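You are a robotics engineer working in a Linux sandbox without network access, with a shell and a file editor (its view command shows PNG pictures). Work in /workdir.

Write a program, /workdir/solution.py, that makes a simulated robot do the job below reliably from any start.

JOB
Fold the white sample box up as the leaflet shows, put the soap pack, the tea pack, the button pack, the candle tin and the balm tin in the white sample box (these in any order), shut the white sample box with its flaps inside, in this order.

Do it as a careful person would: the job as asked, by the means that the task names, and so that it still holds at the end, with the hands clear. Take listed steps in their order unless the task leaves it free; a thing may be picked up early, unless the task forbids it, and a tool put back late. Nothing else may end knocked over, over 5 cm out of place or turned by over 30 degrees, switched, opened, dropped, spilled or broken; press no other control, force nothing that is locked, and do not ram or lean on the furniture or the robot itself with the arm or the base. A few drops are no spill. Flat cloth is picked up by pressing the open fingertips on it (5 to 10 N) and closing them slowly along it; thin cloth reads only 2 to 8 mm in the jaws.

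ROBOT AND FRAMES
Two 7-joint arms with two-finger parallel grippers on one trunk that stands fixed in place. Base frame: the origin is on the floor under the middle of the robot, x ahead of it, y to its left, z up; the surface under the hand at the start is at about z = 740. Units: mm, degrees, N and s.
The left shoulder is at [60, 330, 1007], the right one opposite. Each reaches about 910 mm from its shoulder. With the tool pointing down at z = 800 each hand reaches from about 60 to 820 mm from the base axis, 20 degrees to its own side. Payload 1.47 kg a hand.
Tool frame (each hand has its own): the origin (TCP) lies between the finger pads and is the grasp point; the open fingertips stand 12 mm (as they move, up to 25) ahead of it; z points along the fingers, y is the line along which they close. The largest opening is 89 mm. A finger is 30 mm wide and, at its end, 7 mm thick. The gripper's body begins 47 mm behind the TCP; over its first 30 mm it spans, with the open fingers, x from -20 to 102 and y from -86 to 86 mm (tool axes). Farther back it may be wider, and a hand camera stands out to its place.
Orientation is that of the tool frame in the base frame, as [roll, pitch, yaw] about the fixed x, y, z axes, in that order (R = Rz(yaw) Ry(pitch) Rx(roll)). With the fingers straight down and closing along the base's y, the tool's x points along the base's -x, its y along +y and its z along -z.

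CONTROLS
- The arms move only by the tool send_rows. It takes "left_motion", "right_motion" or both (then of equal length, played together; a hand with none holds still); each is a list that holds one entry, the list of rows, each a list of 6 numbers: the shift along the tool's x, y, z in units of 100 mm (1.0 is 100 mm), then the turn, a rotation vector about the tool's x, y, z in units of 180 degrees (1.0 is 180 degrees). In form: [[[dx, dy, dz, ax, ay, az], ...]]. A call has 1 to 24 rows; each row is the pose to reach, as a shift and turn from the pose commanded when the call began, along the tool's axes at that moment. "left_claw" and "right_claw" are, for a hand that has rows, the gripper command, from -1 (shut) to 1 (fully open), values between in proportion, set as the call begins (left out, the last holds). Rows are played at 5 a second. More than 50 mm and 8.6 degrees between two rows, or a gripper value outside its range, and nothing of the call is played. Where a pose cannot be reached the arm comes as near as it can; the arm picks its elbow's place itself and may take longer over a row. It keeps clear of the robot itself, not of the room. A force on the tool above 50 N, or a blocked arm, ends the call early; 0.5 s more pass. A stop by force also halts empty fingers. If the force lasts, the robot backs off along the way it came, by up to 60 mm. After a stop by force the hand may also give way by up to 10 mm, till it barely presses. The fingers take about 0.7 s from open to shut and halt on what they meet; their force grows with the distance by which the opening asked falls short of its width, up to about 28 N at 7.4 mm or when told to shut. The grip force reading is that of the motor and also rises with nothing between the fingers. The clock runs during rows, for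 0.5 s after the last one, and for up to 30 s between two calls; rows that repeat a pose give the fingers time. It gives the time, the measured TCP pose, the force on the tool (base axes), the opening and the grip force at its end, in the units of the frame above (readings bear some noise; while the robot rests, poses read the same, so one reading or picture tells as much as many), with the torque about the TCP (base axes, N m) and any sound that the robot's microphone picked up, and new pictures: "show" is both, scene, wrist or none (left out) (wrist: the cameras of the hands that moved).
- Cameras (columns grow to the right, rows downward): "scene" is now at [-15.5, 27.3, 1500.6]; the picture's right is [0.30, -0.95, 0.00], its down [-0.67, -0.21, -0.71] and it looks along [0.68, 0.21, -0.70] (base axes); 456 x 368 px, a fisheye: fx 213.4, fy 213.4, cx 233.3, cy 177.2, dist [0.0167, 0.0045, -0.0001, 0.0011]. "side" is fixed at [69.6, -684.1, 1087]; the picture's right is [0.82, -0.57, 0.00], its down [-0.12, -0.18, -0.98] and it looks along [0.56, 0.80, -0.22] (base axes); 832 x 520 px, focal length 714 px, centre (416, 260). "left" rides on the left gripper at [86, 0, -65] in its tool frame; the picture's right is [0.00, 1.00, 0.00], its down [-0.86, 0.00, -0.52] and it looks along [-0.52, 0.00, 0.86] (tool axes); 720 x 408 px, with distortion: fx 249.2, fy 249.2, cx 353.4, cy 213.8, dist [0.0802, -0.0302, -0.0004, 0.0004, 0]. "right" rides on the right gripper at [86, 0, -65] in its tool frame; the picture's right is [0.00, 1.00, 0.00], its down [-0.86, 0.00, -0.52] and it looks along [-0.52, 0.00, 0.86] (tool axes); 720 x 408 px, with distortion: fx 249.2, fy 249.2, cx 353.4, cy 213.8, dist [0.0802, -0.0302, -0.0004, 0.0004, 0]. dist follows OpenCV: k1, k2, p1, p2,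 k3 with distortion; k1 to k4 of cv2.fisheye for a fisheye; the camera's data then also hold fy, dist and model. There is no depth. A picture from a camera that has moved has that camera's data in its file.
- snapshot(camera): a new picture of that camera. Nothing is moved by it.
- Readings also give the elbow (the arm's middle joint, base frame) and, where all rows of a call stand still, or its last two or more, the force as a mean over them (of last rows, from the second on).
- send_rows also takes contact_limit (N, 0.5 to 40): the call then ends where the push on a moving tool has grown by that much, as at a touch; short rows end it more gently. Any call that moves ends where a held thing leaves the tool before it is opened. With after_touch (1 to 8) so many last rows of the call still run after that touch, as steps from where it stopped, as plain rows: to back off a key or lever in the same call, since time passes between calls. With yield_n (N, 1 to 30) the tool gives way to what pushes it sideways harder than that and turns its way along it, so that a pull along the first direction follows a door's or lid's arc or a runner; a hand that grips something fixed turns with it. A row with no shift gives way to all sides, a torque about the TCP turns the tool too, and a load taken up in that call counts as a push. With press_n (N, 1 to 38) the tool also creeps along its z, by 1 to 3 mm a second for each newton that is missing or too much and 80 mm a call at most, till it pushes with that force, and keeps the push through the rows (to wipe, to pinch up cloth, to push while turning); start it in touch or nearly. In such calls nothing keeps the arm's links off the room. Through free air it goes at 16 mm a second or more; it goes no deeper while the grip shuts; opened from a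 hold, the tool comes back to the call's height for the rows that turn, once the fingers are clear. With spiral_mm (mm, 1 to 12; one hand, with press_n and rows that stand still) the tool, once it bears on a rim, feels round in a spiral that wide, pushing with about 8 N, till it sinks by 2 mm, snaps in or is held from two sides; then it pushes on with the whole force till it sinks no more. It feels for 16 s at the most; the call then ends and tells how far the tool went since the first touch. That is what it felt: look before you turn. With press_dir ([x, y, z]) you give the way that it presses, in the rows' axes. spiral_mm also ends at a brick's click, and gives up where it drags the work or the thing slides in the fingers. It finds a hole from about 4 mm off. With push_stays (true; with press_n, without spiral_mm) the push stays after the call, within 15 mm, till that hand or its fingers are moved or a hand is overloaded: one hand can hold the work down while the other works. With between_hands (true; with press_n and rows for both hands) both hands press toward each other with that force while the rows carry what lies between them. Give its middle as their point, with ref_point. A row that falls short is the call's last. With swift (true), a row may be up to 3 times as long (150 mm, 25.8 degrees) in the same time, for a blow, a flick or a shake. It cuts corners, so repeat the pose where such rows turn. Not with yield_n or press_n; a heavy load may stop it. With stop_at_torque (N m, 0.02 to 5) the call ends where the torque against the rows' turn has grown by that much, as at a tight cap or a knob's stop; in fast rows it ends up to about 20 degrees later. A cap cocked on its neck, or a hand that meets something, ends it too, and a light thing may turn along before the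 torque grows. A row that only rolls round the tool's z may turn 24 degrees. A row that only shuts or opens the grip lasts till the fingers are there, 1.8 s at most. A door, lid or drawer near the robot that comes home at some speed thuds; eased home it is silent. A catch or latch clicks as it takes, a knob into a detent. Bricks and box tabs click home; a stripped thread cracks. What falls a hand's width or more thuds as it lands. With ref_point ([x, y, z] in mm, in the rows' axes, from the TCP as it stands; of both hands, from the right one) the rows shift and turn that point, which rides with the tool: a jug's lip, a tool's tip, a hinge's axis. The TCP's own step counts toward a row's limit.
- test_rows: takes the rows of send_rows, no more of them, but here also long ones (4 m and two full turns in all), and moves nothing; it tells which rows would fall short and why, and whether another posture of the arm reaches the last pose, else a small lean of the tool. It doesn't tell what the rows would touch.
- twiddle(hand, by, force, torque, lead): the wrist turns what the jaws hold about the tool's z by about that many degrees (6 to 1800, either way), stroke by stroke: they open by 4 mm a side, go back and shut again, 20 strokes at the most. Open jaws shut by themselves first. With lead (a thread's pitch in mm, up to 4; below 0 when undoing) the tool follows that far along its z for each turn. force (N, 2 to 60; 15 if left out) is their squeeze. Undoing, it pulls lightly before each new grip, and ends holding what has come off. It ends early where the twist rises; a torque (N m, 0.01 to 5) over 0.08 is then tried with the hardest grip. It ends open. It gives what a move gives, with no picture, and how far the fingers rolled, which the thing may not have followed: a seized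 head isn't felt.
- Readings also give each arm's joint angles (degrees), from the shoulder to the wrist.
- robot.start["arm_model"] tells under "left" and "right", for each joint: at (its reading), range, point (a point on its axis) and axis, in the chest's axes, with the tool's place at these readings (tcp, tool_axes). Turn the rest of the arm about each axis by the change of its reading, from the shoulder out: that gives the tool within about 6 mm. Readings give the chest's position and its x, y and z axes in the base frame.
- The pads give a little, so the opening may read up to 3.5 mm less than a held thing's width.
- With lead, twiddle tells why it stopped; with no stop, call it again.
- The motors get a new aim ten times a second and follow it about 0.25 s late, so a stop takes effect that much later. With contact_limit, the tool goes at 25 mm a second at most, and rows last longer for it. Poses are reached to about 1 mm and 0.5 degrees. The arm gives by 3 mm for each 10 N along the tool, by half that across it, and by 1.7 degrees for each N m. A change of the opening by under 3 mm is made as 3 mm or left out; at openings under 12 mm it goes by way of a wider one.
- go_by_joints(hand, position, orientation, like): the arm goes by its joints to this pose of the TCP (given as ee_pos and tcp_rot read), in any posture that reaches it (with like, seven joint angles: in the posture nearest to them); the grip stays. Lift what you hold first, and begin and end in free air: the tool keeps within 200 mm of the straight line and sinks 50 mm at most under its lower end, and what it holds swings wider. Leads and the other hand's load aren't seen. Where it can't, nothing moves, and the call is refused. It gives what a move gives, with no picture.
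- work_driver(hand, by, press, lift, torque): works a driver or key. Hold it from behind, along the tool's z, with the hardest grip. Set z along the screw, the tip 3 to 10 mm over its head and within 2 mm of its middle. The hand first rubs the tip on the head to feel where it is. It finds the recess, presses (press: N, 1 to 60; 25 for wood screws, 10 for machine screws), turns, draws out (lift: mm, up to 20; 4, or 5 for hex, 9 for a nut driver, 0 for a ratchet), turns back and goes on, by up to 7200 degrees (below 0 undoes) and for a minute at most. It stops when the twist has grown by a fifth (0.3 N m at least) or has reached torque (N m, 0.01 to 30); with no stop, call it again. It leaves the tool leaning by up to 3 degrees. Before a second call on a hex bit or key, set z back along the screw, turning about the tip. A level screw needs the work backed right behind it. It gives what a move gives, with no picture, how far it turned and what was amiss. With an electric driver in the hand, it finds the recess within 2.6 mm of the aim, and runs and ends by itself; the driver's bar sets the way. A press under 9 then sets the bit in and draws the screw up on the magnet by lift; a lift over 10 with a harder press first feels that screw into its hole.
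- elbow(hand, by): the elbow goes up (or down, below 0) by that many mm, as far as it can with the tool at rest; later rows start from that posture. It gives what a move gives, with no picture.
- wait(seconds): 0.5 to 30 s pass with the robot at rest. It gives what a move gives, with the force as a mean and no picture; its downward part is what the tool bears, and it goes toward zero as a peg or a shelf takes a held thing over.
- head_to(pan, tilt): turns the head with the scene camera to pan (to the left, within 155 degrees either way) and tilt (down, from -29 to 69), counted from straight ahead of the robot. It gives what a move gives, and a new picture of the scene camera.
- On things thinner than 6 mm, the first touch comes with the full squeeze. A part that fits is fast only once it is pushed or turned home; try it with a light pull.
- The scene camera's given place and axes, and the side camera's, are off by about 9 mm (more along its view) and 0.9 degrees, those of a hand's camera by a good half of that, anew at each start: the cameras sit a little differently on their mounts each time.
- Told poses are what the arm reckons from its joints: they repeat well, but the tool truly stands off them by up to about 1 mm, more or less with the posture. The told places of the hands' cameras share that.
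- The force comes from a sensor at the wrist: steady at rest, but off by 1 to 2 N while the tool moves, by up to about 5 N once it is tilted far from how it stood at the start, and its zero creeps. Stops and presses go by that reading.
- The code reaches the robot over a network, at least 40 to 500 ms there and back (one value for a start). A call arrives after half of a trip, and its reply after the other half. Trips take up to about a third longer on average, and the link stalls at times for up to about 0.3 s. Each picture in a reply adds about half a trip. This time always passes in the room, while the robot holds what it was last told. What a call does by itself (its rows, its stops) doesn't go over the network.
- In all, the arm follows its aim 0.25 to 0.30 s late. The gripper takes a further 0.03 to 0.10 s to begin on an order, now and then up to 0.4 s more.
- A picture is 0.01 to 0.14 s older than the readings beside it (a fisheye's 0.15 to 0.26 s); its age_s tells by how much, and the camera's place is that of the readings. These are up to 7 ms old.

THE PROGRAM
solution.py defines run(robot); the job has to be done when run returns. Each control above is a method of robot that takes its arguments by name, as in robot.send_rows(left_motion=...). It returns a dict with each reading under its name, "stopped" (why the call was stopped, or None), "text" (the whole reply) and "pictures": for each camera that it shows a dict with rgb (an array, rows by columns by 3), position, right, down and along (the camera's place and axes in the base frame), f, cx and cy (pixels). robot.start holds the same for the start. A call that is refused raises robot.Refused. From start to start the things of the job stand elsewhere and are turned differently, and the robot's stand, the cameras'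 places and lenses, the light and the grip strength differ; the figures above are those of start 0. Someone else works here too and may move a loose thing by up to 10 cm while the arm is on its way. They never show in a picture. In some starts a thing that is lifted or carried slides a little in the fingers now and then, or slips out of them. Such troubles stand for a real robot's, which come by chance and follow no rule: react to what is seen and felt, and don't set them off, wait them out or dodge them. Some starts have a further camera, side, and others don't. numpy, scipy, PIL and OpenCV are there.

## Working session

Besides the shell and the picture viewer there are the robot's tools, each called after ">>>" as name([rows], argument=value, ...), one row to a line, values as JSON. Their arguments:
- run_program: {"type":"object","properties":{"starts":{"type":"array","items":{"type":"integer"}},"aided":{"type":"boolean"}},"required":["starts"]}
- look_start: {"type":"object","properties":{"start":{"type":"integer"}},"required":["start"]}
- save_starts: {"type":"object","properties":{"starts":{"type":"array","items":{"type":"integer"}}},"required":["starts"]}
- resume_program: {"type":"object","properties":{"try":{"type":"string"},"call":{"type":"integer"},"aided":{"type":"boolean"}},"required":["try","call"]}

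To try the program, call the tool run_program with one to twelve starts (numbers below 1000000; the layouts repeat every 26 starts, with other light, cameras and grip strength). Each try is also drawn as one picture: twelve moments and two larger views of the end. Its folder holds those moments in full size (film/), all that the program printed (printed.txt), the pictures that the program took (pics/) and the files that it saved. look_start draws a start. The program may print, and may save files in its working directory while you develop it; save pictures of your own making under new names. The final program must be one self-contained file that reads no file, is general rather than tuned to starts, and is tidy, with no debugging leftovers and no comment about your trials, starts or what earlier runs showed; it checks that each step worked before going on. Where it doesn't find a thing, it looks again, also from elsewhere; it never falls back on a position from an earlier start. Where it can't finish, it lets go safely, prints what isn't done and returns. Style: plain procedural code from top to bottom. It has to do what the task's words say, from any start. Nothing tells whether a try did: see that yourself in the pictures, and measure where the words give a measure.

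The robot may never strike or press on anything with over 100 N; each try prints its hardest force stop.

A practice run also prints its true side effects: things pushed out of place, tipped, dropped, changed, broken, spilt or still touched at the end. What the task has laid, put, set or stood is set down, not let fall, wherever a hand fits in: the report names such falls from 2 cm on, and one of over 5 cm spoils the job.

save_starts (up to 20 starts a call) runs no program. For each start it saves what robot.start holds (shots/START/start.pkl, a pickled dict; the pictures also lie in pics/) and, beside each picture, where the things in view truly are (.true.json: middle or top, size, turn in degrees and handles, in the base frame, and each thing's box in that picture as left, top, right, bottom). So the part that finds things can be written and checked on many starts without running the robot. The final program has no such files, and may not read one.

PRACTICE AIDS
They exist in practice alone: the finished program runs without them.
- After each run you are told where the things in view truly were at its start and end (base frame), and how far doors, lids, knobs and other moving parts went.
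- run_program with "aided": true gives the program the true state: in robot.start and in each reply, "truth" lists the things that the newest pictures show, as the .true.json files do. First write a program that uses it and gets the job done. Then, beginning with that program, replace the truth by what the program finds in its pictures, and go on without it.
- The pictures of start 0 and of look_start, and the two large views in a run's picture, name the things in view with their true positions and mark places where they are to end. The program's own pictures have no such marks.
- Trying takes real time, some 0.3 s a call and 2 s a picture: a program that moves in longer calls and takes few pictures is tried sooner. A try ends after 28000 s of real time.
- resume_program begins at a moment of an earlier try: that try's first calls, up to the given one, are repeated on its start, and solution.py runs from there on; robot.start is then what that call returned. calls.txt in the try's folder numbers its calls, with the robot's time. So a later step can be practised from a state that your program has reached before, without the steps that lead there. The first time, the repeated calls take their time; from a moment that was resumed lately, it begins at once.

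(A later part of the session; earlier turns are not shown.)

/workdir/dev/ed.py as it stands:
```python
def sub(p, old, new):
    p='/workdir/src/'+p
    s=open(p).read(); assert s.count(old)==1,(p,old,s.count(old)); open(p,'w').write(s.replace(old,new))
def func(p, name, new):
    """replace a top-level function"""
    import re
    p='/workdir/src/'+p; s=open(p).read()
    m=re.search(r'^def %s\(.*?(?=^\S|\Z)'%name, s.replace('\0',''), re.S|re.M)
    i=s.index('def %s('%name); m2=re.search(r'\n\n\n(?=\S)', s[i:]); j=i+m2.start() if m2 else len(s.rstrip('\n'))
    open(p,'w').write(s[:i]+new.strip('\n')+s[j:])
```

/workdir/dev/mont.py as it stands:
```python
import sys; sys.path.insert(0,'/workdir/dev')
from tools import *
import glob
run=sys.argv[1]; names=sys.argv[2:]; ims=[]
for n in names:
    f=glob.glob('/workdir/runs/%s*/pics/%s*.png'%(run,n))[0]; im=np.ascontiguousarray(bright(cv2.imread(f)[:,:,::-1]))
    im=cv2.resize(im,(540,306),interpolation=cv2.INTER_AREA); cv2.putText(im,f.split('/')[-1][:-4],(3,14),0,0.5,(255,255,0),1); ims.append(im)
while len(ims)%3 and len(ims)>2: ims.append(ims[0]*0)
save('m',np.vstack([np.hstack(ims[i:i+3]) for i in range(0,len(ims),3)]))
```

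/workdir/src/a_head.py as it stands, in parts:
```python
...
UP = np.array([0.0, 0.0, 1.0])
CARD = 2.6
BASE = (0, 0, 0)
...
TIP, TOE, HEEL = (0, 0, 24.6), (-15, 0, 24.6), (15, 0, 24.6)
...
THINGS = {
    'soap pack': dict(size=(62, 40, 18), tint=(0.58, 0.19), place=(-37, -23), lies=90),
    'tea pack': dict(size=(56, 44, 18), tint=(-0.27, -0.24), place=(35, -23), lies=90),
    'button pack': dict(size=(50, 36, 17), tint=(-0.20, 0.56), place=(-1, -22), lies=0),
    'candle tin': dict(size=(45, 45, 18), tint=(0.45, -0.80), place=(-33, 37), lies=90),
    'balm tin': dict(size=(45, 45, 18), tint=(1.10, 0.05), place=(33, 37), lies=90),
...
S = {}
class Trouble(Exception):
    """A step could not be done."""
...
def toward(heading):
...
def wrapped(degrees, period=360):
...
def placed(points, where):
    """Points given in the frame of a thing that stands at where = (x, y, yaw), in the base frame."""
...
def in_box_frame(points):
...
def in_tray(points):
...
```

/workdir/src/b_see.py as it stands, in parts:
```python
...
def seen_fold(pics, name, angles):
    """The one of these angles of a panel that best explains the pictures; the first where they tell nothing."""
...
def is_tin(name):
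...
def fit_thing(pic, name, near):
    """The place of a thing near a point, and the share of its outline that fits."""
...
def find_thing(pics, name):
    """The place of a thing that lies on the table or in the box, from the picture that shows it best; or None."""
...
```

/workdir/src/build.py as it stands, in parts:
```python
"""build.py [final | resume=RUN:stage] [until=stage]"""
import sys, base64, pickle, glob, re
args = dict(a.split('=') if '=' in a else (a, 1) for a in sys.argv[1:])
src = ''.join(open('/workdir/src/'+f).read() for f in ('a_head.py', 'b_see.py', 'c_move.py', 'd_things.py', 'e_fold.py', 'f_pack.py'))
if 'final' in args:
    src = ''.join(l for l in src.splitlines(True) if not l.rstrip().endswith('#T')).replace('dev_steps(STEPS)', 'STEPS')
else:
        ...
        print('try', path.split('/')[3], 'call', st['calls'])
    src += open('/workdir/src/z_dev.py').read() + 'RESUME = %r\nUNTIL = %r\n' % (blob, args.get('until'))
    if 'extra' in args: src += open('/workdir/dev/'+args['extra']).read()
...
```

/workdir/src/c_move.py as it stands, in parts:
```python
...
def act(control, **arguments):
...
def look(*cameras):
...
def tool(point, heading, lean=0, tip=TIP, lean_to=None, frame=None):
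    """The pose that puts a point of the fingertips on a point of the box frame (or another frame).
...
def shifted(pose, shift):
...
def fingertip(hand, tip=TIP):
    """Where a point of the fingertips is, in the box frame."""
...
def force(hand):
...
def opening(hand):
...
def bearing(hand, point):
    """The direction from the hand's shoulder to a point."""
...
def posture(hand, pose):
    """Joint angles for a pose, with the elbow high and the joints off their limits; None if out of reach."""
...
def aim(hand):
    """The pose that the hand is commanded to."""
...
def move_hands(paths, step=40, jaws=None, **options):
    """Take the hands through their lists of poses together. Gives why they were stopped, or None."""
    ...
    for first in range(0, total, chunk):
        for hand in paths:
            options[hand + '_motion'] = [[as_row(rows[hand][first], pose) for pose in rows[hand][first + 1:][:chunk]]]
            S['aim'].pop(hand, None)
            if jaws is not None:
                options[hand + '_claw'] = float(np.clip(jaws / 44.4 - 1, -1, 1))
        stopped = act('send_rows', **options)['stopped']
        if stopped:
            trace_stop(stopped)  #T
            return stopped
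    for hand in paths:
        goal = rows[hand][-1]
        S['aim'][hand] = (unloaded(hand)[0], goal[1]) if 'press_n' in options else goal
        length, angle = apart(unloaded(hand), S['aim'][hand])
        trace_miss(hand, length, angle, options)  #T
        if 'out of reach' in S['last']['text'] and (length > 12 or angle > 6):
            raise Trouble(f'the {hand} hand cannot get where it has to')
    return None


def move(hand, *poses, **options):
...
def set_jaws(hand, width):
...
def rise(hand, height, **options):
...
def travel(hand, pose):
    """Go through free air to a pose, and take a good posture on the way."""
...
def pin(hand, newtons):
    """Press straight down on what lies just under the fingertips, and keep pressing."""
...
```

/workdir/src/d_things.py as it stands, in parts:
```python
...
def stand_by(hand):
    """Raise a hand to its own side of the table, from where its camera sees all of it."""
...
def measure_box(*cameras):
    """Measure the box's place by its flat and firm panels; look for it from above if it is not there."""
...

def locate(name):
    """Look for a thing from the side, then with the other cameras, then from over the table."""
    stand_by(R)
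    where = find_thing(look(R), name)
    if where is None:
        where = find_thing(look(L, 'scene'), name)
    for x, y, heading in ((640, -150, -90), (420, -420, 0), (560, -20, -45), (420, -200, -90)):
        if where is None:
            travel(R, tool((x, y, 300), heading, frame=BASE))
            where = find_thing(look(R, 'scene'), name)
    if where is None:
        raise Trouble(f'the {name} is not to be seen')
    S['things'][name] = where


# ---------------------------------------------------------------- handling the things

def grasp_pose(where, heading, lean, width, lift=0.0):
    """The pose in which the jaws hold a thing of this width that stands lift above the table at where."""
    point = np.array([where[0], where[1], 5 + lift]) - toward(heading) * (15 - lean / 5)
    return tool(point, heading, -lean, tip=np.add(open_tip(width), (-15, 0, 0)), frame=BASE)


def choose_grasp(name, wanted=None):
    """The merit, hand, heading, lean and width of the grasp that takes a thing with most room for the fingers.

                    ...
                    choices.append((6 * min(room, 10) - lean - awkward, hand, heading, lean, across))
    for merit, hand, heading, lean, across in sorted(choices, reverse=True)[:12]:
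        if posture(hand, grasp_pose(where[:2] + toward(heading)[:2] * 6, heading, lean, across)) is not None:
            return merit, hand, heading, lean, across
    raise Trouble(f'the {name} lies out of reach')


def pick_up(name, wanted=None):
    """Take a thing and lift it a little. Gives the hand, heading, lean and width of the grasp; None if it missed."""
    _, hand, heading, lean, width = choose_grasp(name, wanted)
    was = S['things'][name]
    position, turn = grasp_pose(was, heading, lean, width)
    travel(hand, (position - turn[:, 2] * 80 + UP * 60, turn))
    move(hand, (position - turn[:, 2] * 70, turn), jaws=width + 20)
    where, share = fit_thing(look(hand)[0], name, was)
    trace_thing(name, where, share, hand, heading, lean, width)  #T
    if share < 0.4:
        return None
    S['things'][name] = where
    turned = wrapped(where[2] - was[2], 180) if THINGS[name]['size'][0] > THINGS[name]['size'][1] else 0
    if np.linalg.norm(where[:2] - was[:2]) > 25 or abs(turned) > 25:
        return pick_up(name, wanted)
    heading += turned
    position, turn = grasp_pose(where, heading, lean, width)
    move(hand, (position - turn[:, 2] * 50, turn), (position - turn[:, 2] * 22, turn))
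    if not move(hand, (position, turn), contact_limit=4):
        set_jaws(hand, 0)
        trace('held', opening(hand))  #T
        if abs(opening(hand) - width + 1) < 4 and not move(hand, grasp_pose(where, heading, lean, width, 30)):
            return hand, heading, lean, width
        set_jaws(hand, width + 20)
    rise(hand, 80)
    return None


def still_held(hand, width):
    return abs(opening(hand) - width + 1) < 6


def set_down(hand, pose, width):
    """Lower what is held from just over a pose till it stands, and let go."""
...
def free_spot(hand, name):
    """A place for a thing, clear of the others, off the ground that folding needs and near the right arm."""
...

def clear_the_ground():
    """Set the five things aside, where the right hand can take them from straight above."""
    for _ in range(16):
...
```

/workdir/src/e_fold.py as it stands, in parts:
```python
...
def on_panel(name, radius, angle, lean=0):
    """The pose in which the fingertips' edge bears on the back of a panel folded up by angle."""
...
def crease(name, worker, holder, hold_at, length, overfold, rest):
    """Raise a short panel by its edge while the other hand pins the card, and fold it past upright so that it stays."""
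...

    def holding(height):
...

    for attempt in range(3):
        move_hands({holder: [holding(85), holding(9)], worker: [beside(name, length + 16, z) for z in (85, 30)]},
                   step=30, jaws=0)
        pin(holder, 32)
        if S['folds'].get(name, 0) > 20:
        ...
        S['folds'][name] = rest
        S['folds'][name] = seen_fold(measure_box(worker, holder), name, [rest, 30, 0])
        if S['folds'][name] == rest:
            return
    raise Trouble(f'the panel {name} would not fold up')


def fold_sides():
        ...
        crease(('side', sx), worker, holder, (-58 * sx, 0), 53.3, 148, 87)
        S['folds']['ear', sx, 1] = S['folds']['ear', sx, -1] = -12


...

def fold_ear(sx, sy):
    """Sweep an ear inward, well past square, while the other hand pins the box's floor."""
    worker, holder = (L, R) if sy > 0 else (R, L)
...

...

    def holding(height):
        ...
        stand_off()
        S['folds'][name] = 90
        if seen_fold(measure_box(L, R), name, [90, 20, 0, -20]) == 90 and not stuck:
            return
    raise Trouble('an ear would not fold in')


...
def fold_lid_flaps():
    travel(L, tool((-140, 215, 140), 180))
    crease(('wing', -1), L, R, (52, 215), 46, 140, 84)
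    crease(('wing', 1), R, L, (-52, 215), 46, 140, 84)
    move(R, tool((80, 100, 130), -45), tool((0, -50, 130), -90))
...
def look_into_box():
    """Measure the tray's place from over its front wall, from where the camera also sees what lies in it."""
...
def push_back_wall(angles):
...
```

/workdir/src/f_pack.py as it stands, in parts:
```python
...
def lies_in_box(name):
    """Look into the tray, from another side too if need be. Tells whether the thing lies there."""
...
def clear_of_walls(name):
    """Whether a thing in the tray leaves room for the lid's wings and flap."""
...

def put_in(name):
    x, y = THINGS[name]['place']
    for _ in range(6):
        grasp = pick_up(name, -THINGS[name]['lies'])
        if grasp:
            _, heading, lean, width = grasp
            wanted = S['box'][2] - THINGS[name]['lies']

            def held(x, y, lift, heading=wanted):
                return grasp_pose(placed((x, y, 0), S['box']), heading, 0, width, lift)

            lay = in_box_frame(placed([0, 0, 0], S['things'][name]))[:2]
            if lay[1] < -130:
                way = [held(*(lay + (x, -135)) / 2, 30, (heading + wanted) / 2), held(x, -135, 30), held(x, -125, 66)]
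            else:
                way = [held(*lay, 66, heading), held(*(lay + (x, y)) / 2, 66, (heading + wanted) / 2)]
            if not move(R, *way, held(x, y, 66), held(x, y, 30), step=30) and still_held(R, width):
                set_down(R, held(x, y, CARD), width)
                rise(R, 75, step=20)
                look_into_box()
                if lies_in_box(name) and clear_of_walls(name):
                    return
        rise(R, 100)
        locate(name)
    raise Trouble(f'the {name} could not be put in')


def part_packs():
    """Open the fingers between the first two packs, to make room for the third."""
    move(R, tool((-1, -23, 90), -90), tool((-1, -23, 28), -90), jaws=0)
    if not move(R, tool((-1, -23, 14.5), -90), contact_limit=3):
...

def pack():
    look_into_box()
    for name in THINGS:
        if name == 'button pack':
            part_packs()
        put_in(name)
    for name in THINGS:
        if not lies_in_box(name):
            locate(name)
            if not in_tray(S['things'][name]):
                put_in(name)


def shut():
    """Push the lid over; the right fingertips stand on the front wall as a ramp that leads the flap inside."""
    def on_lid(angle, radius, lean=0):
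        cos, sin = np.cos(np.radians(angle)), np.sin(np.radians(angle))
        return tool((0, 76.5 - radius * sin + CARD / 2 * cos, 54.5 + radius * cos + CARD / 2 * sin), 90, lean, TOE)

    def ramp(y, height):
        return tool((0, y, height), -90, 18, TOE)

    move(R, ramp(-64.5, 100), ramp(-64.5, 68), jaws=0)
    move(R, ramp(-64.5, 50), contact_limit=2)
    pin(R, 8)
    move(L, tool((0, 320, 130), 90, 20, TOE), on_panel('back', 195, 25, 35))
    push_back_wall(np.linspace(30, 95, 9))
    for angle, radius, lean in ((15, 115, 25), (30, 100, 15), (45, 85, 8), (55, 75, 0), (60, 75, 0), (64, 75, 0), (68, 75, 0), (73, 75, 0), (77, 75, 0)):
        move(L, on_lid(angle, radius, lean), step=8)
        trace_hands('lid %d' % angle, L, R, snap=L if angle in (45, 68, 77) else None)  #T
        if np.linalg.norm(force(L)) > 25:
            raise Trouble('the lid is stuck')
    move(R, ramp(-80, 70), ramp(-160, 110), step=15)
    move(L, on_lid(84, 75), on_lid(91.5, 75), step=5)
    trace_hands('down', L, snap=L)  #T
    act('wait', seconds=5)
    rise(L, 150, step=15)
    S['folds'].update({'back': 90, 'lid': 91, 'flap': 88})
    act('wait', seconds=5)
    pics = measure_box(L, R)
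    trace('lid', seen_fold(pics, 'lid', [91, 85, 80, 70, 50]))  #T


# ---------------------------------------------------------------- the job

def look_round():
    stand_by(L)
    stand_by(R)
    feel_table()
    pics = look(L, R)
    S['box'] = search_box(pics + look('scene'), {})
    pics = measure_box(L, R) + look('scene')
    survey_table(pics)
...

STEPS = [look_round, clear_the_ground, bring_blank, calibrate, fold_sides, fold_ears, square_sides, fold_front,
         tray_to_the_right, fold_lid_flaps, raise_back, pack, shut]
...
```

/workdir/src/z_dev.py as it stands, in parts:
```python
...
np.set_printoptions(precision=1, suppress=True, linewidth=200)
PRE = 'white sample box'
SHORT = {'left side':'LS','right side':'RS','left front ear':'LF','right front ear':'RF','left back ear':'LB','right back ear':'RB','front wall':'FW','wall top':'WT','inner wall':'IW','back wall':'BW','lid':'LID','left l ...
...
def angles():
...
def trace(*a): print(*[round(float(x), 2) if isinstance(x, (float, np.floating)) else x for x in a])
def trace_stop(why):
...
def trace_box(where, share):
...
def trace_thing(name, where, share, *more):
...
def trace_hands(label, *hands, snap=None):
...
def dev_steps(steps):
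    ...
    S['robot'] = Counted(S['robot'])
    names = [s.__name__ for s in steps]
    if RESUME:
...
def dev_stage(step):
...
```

```bash
cd /workdir/dev; python3 - <<'E'
from ed import *
sub('c_move.py','''            trace_stop(stopped)  #T
            return stopped''','''            trace_stop(stopped)  #T
            if 'passed its limit' in stopped or 'blocked' in stopped:
                raise Trouble('a hand ran into something')
            return stopped''')
func('d_things.py','locate','''
def locate(name):
    """Look for a thing from the side, then with the other cameras, then from over the table."""
    stand_by(R)
    where = find_thing(look(R), name)
    if where is None:
        where = find_thing(look(L, 'scene'), name)
    for x, y, heading in ((640, -150, -90), (420, -420, 0), (560, -20, -45), (420, -200, -90), (560, -380, -90)):
        if where is None:
            travel(R, tool((x, y, 300), heading, frame=BASE))
            where = find_thing(look(R, 'scene'), name)
    if where is None:
        raise Trouble(f'the {name} is not to be seen')
    S['things'][name] = where


def survey_things(pics):
    for name in THINGS:
        where = find_thing(pics, name)
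        if where is None:
            locate(name)
        else:
            S['things'][name] = where
        trace_thing(name, S['things'][name], 1)  #T
''')
sub('d_things.py','''    for merit, hand, heading, lean, across in sorted(choices, reverse=True)[:12]:
        if posture(hand, grasp_pose(where[:2] + toward(heading)[:2] * 6, heading, lean, across)) is not None:
            return merit, hand, heading, lean, across
    raise Trouble(f'the {name} lies out of reach')
''','''    for merit, hand, heading, lean, across in sorted(choices, reverse=True)[:12]:
        if posture(hand, grasp_pose(where[:2] + toward(heading)[:2] * 6, heading, lean, across)) is not None:
            return merit, hand, heading, lean, across
    return -np.inf, None, 0, 0, 0
''')
func('d_things.py','pick_up','''
def pick_up(name, wanted=None):
    """Take a thing and lift it a little. Gives the hand, heading, lean and width of the grasp; None if it missed."""
    _, hand, heading, lean, width = choose_grasp(name, wanted)
    if hand is None:
        raise Trouble(f'the {name} lies out of reach')
    was = S['things'][name]
    position, turn = grasp_pose(was, heading, lean, width)
    travel(hand, (position - turn[:, 2] * 80 + UP * 60, turn))
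    move(hand, (position - turn[:, 2] * 70, turn), jaws=width + 20)
    where, share = fit_thing(look(hand)[0], name, was)
    trace_thing(name, where, share, hand, heading, lean, width)  #T
    if share < 0.3:
        return None
    turned = 0 if is_tin(name) else wrapped(where[2] - was[2], 180)
    if np.linalg.norm(where[:2] - was[:2]) > 30 or abs(turned) > 25:
        return None
    S['things'][name] = where
    heading += turned
    lift = CARD * in_tray(where)
    position, turn = grasp_pose(where, heading, lean, width, lift)
    move(hand, (position - turn[:, 2] * 50, turn), (position - turn[:, 2] * 22, turn))
    if not move(hand, (position, turn), contact_limit=4):
        set_jaws(hand, 0)
        trace('held', opening(hand))  #T
        if abs(opening(hand) - width + 1) < 4 and not move(hand, grasp_pose(where, heading, lean, width, 30)):
            return hand, heading, lean, width
        set_jaws(hand, width + 20)
    rise(hand, 80)
    return None
''')
func('d_things.py','clear_the_ground','''
def set_aside(name):
    """Try to move a thing to a free spot. Where that fails, look where it lies now."""
    grasp = pick_up(name)
    if grasp:
        hand, heading, lean, width = grasp
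        was, spot = S['things'][name], free_spot(hand, name)
        swing = bearing(hand, spot) - bearing(hand, was)
        poses = [grasp_pose(spot, heading + swing, lean, width, lift) for lift in (30, 10, 0)]
        if not move(hand, *poses[:2], step=30) and still_held(hand, width):
            set_down(hand, poses[2], width)
            S['things'][name] = np.array([spot[0], spot[1], was[2] + swing])
            rise(hand, 80)
            if hand == L:
                stand_by(L)
            return
    stand_by(L)
    locate(name)


def clear_the_ground():
    """Set the five things aside, where the right hand can take them from straight above."""
    for _ in range(20):
        if not any(map(in_the_way, THINGS)):
            travel(R, tool((560, -370, 260), -90, frame=BASE))
            survey_things(look(R))
            if not any(map(in_the_way, THINGS)):
                return
        set_aside(max(filter(in_the_way, THINGS), key=lambda name: choose_grasp(name)[0]))
    raise Trouble('the things could not be set aside')
''')
sub('e_fold.py',"""    for attempt in range(3):
        move_hands({holder: [holding(85), holding(9)]""","""    for attempt in range(3):
        if S['folds'].get(name) == rest:
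            return
        move_hands({holder: [holding(85), holding(9)]""")
sub('e_fold.py',"""        S['folds'][name] = seen_fold(measure_box(worker, holder), name, [rest, 30, 0])
        if S['folds'][name] == rest:
            return
    raise Trouble(f'the panel {name} would not fold up')""","""        S['folds'][name] = seen_fold(measure_box(worker, holder), name, [rest, 30, 0])
    if S['folds'][name] != rest:
        raise Trouble('a panel would not fold up')""")
sub('e_fold.py',"S['folds']['ear', sx, 1] = S['folds']['ear', sx, -1] = -12","S['folds'].update({('ear', sx, sy): -12 for sy in (-1, 1)})")
sub('e_fold.py',"""        S['folds'][name] = 90
        if seen_fold(measure_box(L, R), name, [90, 20, 0, -20]) == 90 and not stuck:
            return
""","""        S['folds'][name] = 90
        if seen_fold(measure_box(L, R), name, [90, 20, 0, -20]) == 90 and not stuck:
            return
        S['folds'][name] = 0
""")
sub('e_fold.py',"""        fold_ear(sx, sy)
""","""        if S['folds']['ear', sx, sy] != 90:
            fold_ear(sx, sy)
""")
sub('e_fold.py',"46, 140, 84)\n    crease(('wing', 1), R, L, (-52, 215), 46, 140, 84)","46, 149, 88)\n    crease(('wing', 1), R, L, (-52, 215), 46, 149, 88)")
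func('f_pack.py','put_in','''
def put_in(name):
    x, y = THINGS[name]['place']
    wanted = -THINGS[name]['lies']
    for _ in range(6):
        if choose_grasp(name, wanted)[0] < 0 and not in_tray(S['things'][name]):
            set_aside(name)
        grasp = pick_up(name, wanted)
        if grasp:
            _, heading, _, width = grasp
            square = S['box'][2] + wanted

            def held(x, y, lift, heading=square):
                return grasp_pose(placed((x, y, 0), S['box']), heading, 0, width, lift)

            lay = in_box_frame(S['things'][name])[:2]
            if lay[1] < -130:
                way = [held(*(lay + (x, -135)) / 2, 30, (heading + square) / 2), held(x, -135, 30), held(x, -125, 66)]
            else:
                way = [held(*lay, 66, heading), held(*(lay + (x, y)) / 2, 66, (heading + square) / 2)]
            if not move(R, *way, held(x, y, 66), held(x, y, 30), step=30) and still_held(R, width):
                set_down(R, held(x, y, CARD), width)
                rise(R, 75, step=20)
                look_into_box()
                if lies_in_box(name) and clear_of_walls(name):
                    return
        rise(R, 100)
        locate(name)
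    raise Trouble(f'the {name} could not be put in')
''')
func('f_pack.py','pack','''
def pack():
    look_into_box()
    for name in THINGS:
        if not in_tray(S['things'][name]):
            if name == 'button pack':
                part_packs()
            put_in(name)
    for name in THINGS:
        if not lies_in_box(name):
            locate(name)
            if not in_tray(S['things'][name]):
                put_in(name)
                look_into_box()
''')
func('f_pack.py','shut','''
def on_lid(angle, radius, lean=0):
    """The pose in which the fingertips' edge bears on the lid, bent over by angle from the upright back wall."""
    cos, sin = np.cos(np.radians(angle)), np.sin(np.radians(angle))
    return tool((0, 76.5 - radius * sin + CARD / 2 * cos, 54.5 + radius * cos + CARD / 2 * sin), 90, lean, TOE)


def shut():
    """Push the lid over; the right fingertips stand on the front wall as a ramp that leads the flap inside."""
    def ramp(y, height):
        return tool((0, y, height), -90, 18, TOE)

    move(R, ramp(-64.5, 100), ramp(-64.5, 68), jaws=0)
    move(R, ramp(-64.5, 50), contact_limit=2)
    pin(R, 8)
    move(L, tool((0, 320, 130), 90, 20, TOE), on_panel('back', 195, 25, 35))
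    push_back_wall(np.linspace(30, 95, 9))
    for angle, radius, lean in ((15, 115, 25), (30, 100, 15), (45, 85, 8), (55, 75, 0), (60, 75, 0), (64, 75, 0), (68, 75, 0), (73, 75, 0), (77, 75, 0)):
        move(L, on_lid(angle, radius, lean), step=8)
        trace_hands('lid %d' % angle, L, R, snap=L if angle in (45, 68, 77) else None)  #T
        if np.linalg.norm(force(L)) > 25:
            raise Trouble('the lid is stuck')
    move(R, ramp(-80, 70), ramp(-160, 110), step=15)
    move(L, on_lid(84, 75), on_lid(91.5, 75), step=5)
    trace_hands('down', L, snap=L)  #T
    act('wait', seconds=10)
    rise(L, 150, step=15)
    S['folds'].update({'back': 90, 'lid': 91, 'flap': 88})
    act('wait', seconds=10)
    pics = measure_box(L, R)
    trace('lid', seen_fold(pics, 'lid', [91, 85, 80, 70, 50]))  #T
    stand_by(L)
    travel(R, tool((130, -20, 60), 0))
    pics = look(R)
    trace('lid', seen_fold(pics, 'lid', [91, 85, 80, 70, 50]), angles())  #T
    stand_by(R)
''')
sub('f_pack.py','''    for name in THINGS:
        S['things'][name] = find_thing(pics, name)
        if S['things'][name] is None:
            locate(name)
''','''    survey_things(pics)
''')
s=open('/workdir/src/f_pack.py').read()
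s=s[:s.index('STEPS = [')]+'''def let_go():
    """Set down what a hand still holds, open the jaws and lift both hands clear."""
    for hand in (R, L):
        S['aim'].pop(hand, None)
        try:
            if opening(hand) > 25 and S['last'][hand + '_finger_force'] > 8:
                move(hand, shifted(aim(hand), -UP * fingertip(hand)[2]), contact_limit=3)
            set_jaws(hand, opening(hand) + 12)
            rise(hand, 200, step=20)
        except (Trouble, S['robot'].Refused):
            pass


def start_afresh():
    stand_by(R)
    stand_by(L)
    if S['things']:
        measure_box(L, R)


STEPS = [(look_round, 'finding the box and the five things'),
         (clear_the_ground, 'making room for folding'),
         (bring_blank, 'laying the blank within reach'),
         (calibrate, 'measuring the blank'),
         (fold_sides, 'folding the sides up'),
         (fold_ears, 'folding the ears in'),
         (square_sides, 'squaring the sides'),
         (fold_front, 'rolling the front wall over the ears'),
         (tray_to_the_right, 'making room for the lid'),
         (fold_lid_flaps, "folding the lid's wings and flap"),
         (raise_back, 'raising the back wall'),
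         (pack, 'packing the five things'),
         (shut, 'shutting the box')]


def run(robot):
    S.update(robot=robot, last=robot.start, table=740.0, box=np.zeros(3), folds={}, firm=[], things={}, aim={},
             clicks=0, mount={camera: np.zeros(6) for camera in (L, R, 'scene')})
    for number, (step, _) in dev_steps(enumerate(STEPS)):
        dev_stage(step)  #T
        for attempt in range(2):
            try:
                if attempt:
                    start_afresh()
                step()
                break
            except (Trouble, robot.Refused) as trouble:
                print('Trouble:', trouble)
                let_go()
        else:
            print('Not done:', ', '.join(words for _, words in STEPS[number:]))
            return
    dev_stage(None)  #T
    print('The box is folded, packed and shut.')
'''
open('/workdir/src/f_pack.py','w').write(s)
sub('z_dev.py',"    names = [s.__name__ for s in steps]","    steps = list(steps); names = [s[1][0].__name__ for s in steps]")
sub('build.py',"replace('dev_steps(STEPS)', 'STEPS')","replace('dev_steps(enumerate(STEPS))', 'enumerate(STEPS)')")
E
cd ../src; python3 build.py resume=045:fold_lid_flaps
```

```text
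try 045_start2 call 334
```

>>> resume_program(try="045_start2", call=334, aided=true)

```text
start 2: the program ran to its end; ended at 1178 s after 213 calls; force stops 0; side effects: none; picture: runs/051_start2/film.png
truly, at the start (base frame, mm): white sample box middle [526.0, 308.0, 741.0], turned 76.0 degrees; soap pack middle [533.0, 99.0, 749.0], turned 114.0 degrees; white sample box inside top [524.0, 308.0, 743.0], turned 76.0 degrees; tea pack middle [625.0, -1.0, 749.0], turned -108.0 degrees; button pack middle [730.0, 57.0, 748.0], turned 46.0 degrees; candle tin middle [731.0, -41.0, 749.0], turned 116.0 degrees; balm tin middle [840.0, -19.0, 749.0], turned 24.0 degrees; white sample box left back ear middle [400.0, 222.0, 741.0], turned to 0.0 degrees (shut 90.0, open 0.0); cap rail middle [644.0, -705.0, 749.0], turned -179.0 degrees; white sample box left side middle [499.0, 198.0, 741.0], turned to -0.0 degrees (shut 90.0, open 0.0); white sample box left lid wing middle [303.0, 257.0, 741.0], turned to 0.0 degrees (shut 90.0, open 0.0); white sample box back wall middle [425.0, 332.0, 741.0], turned to -0.0 degrees (shut 90.0, open 0.0); white sample box lid middle [330.0, 355.0, 741.0], turned to -0.0 degrees (shut 90.0, open 0.0); cap rail middle [644.0, -767.0, 749.0], turned -180.0 degrees; long strip middle [644.0, -833.0, 779.0], turned -180.0 degrees; white sample box left front ear middle [599.0, 174.0, 741.0], turned to -0.0 degrees (shut 90.0, open 0.0)
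truly, at the end (base frame, mm): white sample box middle [463.0, -131.0, 741.0], turned 0.0 degrees; soap pack middle [408.0, -155.0, 752.0], turned 89.0 degrees; white sample box inside top [463.0, -130.0, 743.0], turned 0.0 degrees; button pack middle [460.0, -153.0, 751.0], turned -1.0 degrees; candle tin middle [430.0, -96.0, 752.0], turned 89.0 degrees; balm tin middle [495.0, -96.0, 752.0], turned 9.0 degrees; white sample box wall top middle [463.0, -205.0, 795.0], turned to 90.2 degrees (shut 90.0, open 0.0); white sample box right front ear middle [520.0, -205.0, 768.0], turned to 89.6 degrees (shut 90.0, open 0.0); white sample box lid flap middle [463.0, -197.0, 776.0], turned to 88.6 degrees (shut 90.0, open 0.0); white sample box front wall middle [463.0, -208.0, 768.0], turned to 89.5 degrees (shut 90.0, open 0.0); white sample box inner wall middle [463.0, -201.0, 768.0], turned to 89.0 degrees (shut 90.0, open 0.0); white sample box lid middle [463.0, -124.0, 796.0], turned to 90.9 degrees (shut 90.0, open 0.0); white sample box left front ear middle [406.0, -205.0, 768.0], turned to 89.6 degrees (shut 90.0, open 0.0); white sample box right lid wing middle [546.0, -128.0, 776.0], turned to 88.0 degrees (shut 90.0, open 0.0); white sample box right side middle [550.0, -131.0, 768.0], turned to 89.5 degrees (shut 90.0, open 0.0); white sample box left lid wing middle [380.0, -128.0, 776.0], turned to 88.1 degrees (shut 90.0, open 0.0)
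truly, parts that move: white sample box left back ear turns from 90 (shut) to 0 (open) degrees: 0 at the start, 0 to 90 on the way, 90 at the end; white sample box left side turns from 90 (shut) to 0 (open) degrees: -0 at the start, -0 to 90.2 on the way, 89.9 at the end; white sample box left lid wing turns from 90 (shut) to 0 (open) degrees: 0 at the start, 0 to 146.9 on the way, 88.1 at the end; white sample box back wall turns from 90 (shut) to 0 (open) degrees: -0 at the start, -0.2 to 90.5 on the way, 87.5 at the end; white sample box lid turns from 90 (shut) to 0 (open) degrees: -0 at the start, -0.3 to 91.6 on the way, 90.9 at the end; white sample box left front ear turns from 90 (shut) to 0 (open) degrees: -0 at the start, -0 to 90.7 on the way, 89.6 at the end; white sample box wall top turns from 90 (shut) to 0 (open) degrees: -0 at the start, -0 to 97.4 on the way, 90.2 at the end; white sample box right back ear turns from 90 (shut) to 0 (open) degrees: 88.6 at the start, 88 to 90 on the way, 89.4 at the end
.4 -0. ] right -115 0 40 @414
held 40.1
  set down 0.77 [-1.4 -1.4 -0.2]
box [ 461.2 -131.3   -0.3] 0.85 err [-0.8  0.7 -0.3]  @425
soap p [ 424.7 -155.3   89.7] 0.86 err [ 0.7  0.7 -0.3] @427
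tea pa [ 691.  -298.9   44.2] 0.81 err [2.  2.1 0.2] right 44 0 44 @431
held 43.1
  set down 1.34 [-0.9 -1.2  0.2]
box [ 461.3 -131.2   -0.2] 0.83 err [-0.7  0.8 -0.2]  @443
tea pa [ 496.9 -152.    87.5] 0.78 err [ 0.9 -0.  -2.5] @445
button [ 567.1 -399.   187.8] 1.00 err [ 1.1  1.  -0.2] right 8 0 36 @457
held 35.5
  set down 1.09 [-1.2 -1.5  0.6]
box [ 461.9 -131.2   -0.2] 0.81 err [-1.1 -0.2 -0.2]  @468
button [ 460.5 -153.5   -0.5] 0.70 err [ 1.5 -0.5  0.5] @470
candle [ 568.4 -298.1   -3.5] 0.97 err [1.4 1.9 0. ] right -83 0 45 @474
held 44.8
  set down 0.34 [-1.  -0.9  0.6]
box [ 461.7 -131.2   -0.2] 0.84 err [-1.3 -0.2 -0.2]  @485
candle [430.1 -89.8 -25.4] 0.57 err [1.1 6.2 0. ] @487
balm t [ 469.4 -299.6   -6.4] 0.76 err [ 1.4  0.4 -0. ] right -90 0 45 @491
held 44.5
  set down 0.34 [-1.2 -1.2  0.8]
box [ 461.8 -131.2   -0.2] 0.85 err [-1.2 -0.2 -0.2]  @502
balm t [494.2 -95.   15.8] 0.50 err [0.2 1.  0. ] @504
soap p [ 409.1 -153.8   89. ] 0.42 err [ 1.1  1.2 -0. ] @506
tea pa [ 515.4 -150.9   86.6] 0.58 err [ 1.4  0.1 -3.4] @508
button [ 460.5 -153.2   -1.9] 0.70 err [ 1.5 -0.2 -0.9] @510
candle [430.9 -92.2   3.8] 0.49 err [ 1.9  3.8 -0. ] @512
balm t [494.3 -95.3  18.4] 0.50 err [0.3 0.7 0. ] @514
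== shut @514 t=1102 cpu 6
  lid 15 l [ -0.5  61.8 160.2] F[0. 1. 1.] r [  0.4 -79.2  54.5] F[-1. -2.  9.] 
  lid 30 l [ -0.3  42.4 138.2] F[1. 1. 1.] r [  0.4 -79.2  54.5] F[-1. -2.  9.] 
  lid 45 l [ -0.6  32.2 113.6] F[1. 0. 2.] r [  0.4 -79.2  54.5] F[-1. -2.  9.] LID=44
  lid 55 l [-0.9 30.1 99. ] F[0. 1. 2.] r [  0.4 -79.3  54.5] F[-1. -2.  9.] 
  lid 60 l [-0.7 27.4 93.8] F[1. 1. 1.] r [  0.4 -79.3  54.5] F[-1. -2.  9.] 
  lid 64 l [-0.4 24.7 90.6] F[1. 3. 4.] r [  0.2 -79.6  54.4] F[-0. -2.  7.] 
  lid 68 l [-0.4 22.1 85.5] F[2. 2. 3.] r [  0.2 -79.7  54.4] F[-1. -2.  9.] BW=90 LID=66 FL=99
  lid 73 l [-1.4 19.7 78.4] F[1. 1. 1.] r [  0.2 -79.7  54.4] F[-1. -2.  9.] 
  lid 77 l [-0.9 18.4 73.8] F[0. 0. 2.] r [  0.2 -79.7  54.4] F[-1. -2.  9.] LID=76 FL=102
  down l [-0.1 16.2 55.1] F[-0.  0.  4.] LB=90 RB=90 LID=91 FL=89
box [ 464.3 -131.7   -0.9] 0.78 err [ 1.3 -0.7 -0.9] BW=88 @540
  seen lid [     0.   -438.  -2572.  -9027. -23490.]
lid 91
  seen lid [   0. -150. -214. -384.  -80.]
lid 91 
== end @547 t=1178 cpu 7
The box is folded, packed and shut.
```

```bash
cd /workdir/dev; head -32 ../runs/051*/printed.txt | cut -c1-170; ls ../runs/051*/pics/*.png | tail -4; python3 mont.py 051 $(ls ../runs/051*/pics/*.png | tail -3 | xargs -n1 basename | sed 's/.png//')
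```

```text
== fold_lid_flaps @334 t=711 cpu 0
  lifted l [-121.3  216.3   37.1] F[-7.  2.  5.] r [ 55.2 214.8   3. ] F[ 1. -0. 31.] 
  over l [-66.8 214.3  21.3] F[-0. -1.  3.] r [ 55.2 214.8   3. ] F[ 1. -0. 31.] LS=90 RS=89 LB=88 RB=88 LW=147
box [ 468.2 -128.1   -0.2] 1.00 err [-0.8 -0.1 -0.2] LW=88 @351
  seen ('wing', -1) [    0. -1605. -4285.]
  lifted r [114.  212.   39.9] F[ 5. -3.  4.] l [-55.6 212.9   3.1] F[-3.  4. 34.] 
  over r [ 68.2 214.5  20.4] F[ 1. -3.  2.] l [-55.6 212.8   3.1] F[-3.  4. 34.] RW=147
box [ 462.4 -129.5   -0.4] 0.96 err [-0.6 -1.5 -0.4] RW=88 @366
  seen ('wing', 1) [    0. -1533. -3922.]
  lifted l [  0.2 313.4  37. ] F[-0.  6.  3.] r [  0.4 154.4   6.9] F[-4. -2. 33.] 
  over l [  0.6 261.4  25.3] F[1. 3. 1.] r [  0.5 154.4   6.9] F[-4. -2. 34.] FL=141
box [ 463.  -132.1    0.3] 0.93 err [ 1.  -1.1  0.3] FL=84 @384
  seen flap [    0. -2568. -6984.]
== raise_back @384 t=846 cpu 2
gap 120 @391
  lifted 3.2 l [  0.4 167.9 180.3] F[-1.  1. -2.] r [ -1.4 -19.4   7.6] F[-1.  0. 11.] 
gap 120 @393
  seen back [     0.  -4163.  -5905. -11620.]
back 16
  upright l [ -0.5  78.6 167.4] F[1. 1. 0.] r [ -1.6 -19.9   7.6] F[-2. -1. 11.] 
box [ 461.4 -131.4   -0.3] 0.84 err [-0.6  0.6 -0.3] LF=90 RF=90 FW=90 WT=90 IW=89 @407
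  seen back [    0.   -35.  -981. -1998.  -587. -1472. -2472.]
back 42
== pack @407 t=913 cpu 2
box [ 461.3 -131.6   -0.3] 0.86 err [-0.7  0.4 -0.3]  @410
soap p [ 690.4 -401.6   66. ] 0.97 err [ 1.4  1.4 -0. ] right -115 0 40 @414
held 40.1
  set down 0.77 [-1.4 -1.4 -0.2]
box [ 461.2 -131.3   -0.3] 0.85 err [-0.8  0.7 -0.3]  @425
soap p [ 424.7 -155.3   89.7] 0.86 err [ 0.7  0.7 -0.3] @427
tea pa [ 691.  -298.9   44.2] 0.81 err [2.  2.1 0.2] right 44 0 44 @431
held 43.1
../runs/051_start2/pics/600_left.png
../runs/051_start2/pics/605_left.png
../runs/051_start2/pics/606_right.png
../runs/051_start2/pics/611_right.png
```

View /workdir/v/m.png

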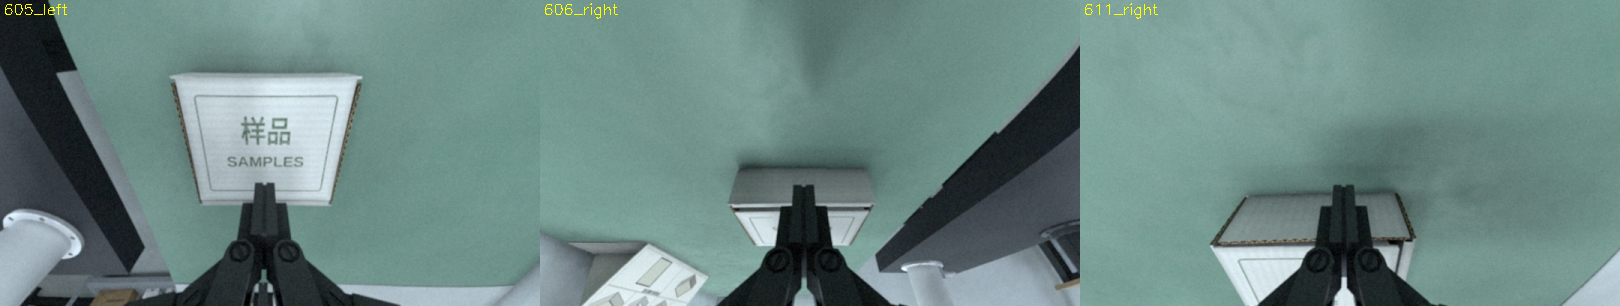

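```bash
cd /workdir/dev; python3 - <<'E'
from ed import *
func('f_pack.py','shut','''
def shut():
    """Push the lid over; the right fingertips stand on the front wall as a ramp that leads the flap inside."""
    def ramp(y, height):
        return tool((0, y, height), -90, 18, TOE)

    move(R, ramp(-64.5, 100), ramp(-64.5, 68), jaws=0)
    move(R, ramp(-64.5, 50), contact_limit=2)
    pin(R, 8)
    move(L, tool((0, 320, 130), 90, 20, TOE), on_panel('back', 195, 25, 35), jaws=0)
    push_back_wall(np.linspace(30, 95, 9))
    move(L, on_lid(15, 115, 25), step=10)
    if move(L, on_lid(30, 100, 15), on_lid(45, 85, 8), on_lid(55, 75), on_lid(66, 75), on_lid(77, 75),
            step=8, contact_limit=16):
        raise Trouble('the lid is stuck')
    trace_hands('lid 77', L, R, snap=L)  #T
    move(R, ramp(-80, 70), ramp(-160, 110), step=15)
    S['folds'].update({'back': 90, 'lid': 90, 'flap': 88})
    for seconds in (20, 30):
        move(L, on_lid(77, 75), on_lid(84, 75), on_lid(92, 75), step=5)
        trace_hands('down', L, snap=L)  #T
        pressing = act('wait', seconds=seconds)['left_force'][2]
        rise(L, 150, step=15)
        act('wait', seconds=10)
        if seen_fold(measure_box(L, R), 'lid', [90, 82, 70, 50]) == 90 and pressing < 20:
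            stand_by(L)
            stand_by(R)
            trace_box(S['box'], len(look(L, R)))  #T
            return
    raise Trouble('the lid would not stay shut')
''')
sub('z_dev.py',"PRE = 'white sample box'","""import builtins
def print(*a):
    with open('log.txt', 'a') as f: builtins.print(*a, file=f)
    if str(a[0]).startswith(('Trouble', 'Not done', 'The box', 'STOP', 'refused')): builtins.print(*a, '@%d' % CALLS[0])
PRE = 'white sample box'""")
E
cd ../src; python3 build.py
```

```text
(no output)
```

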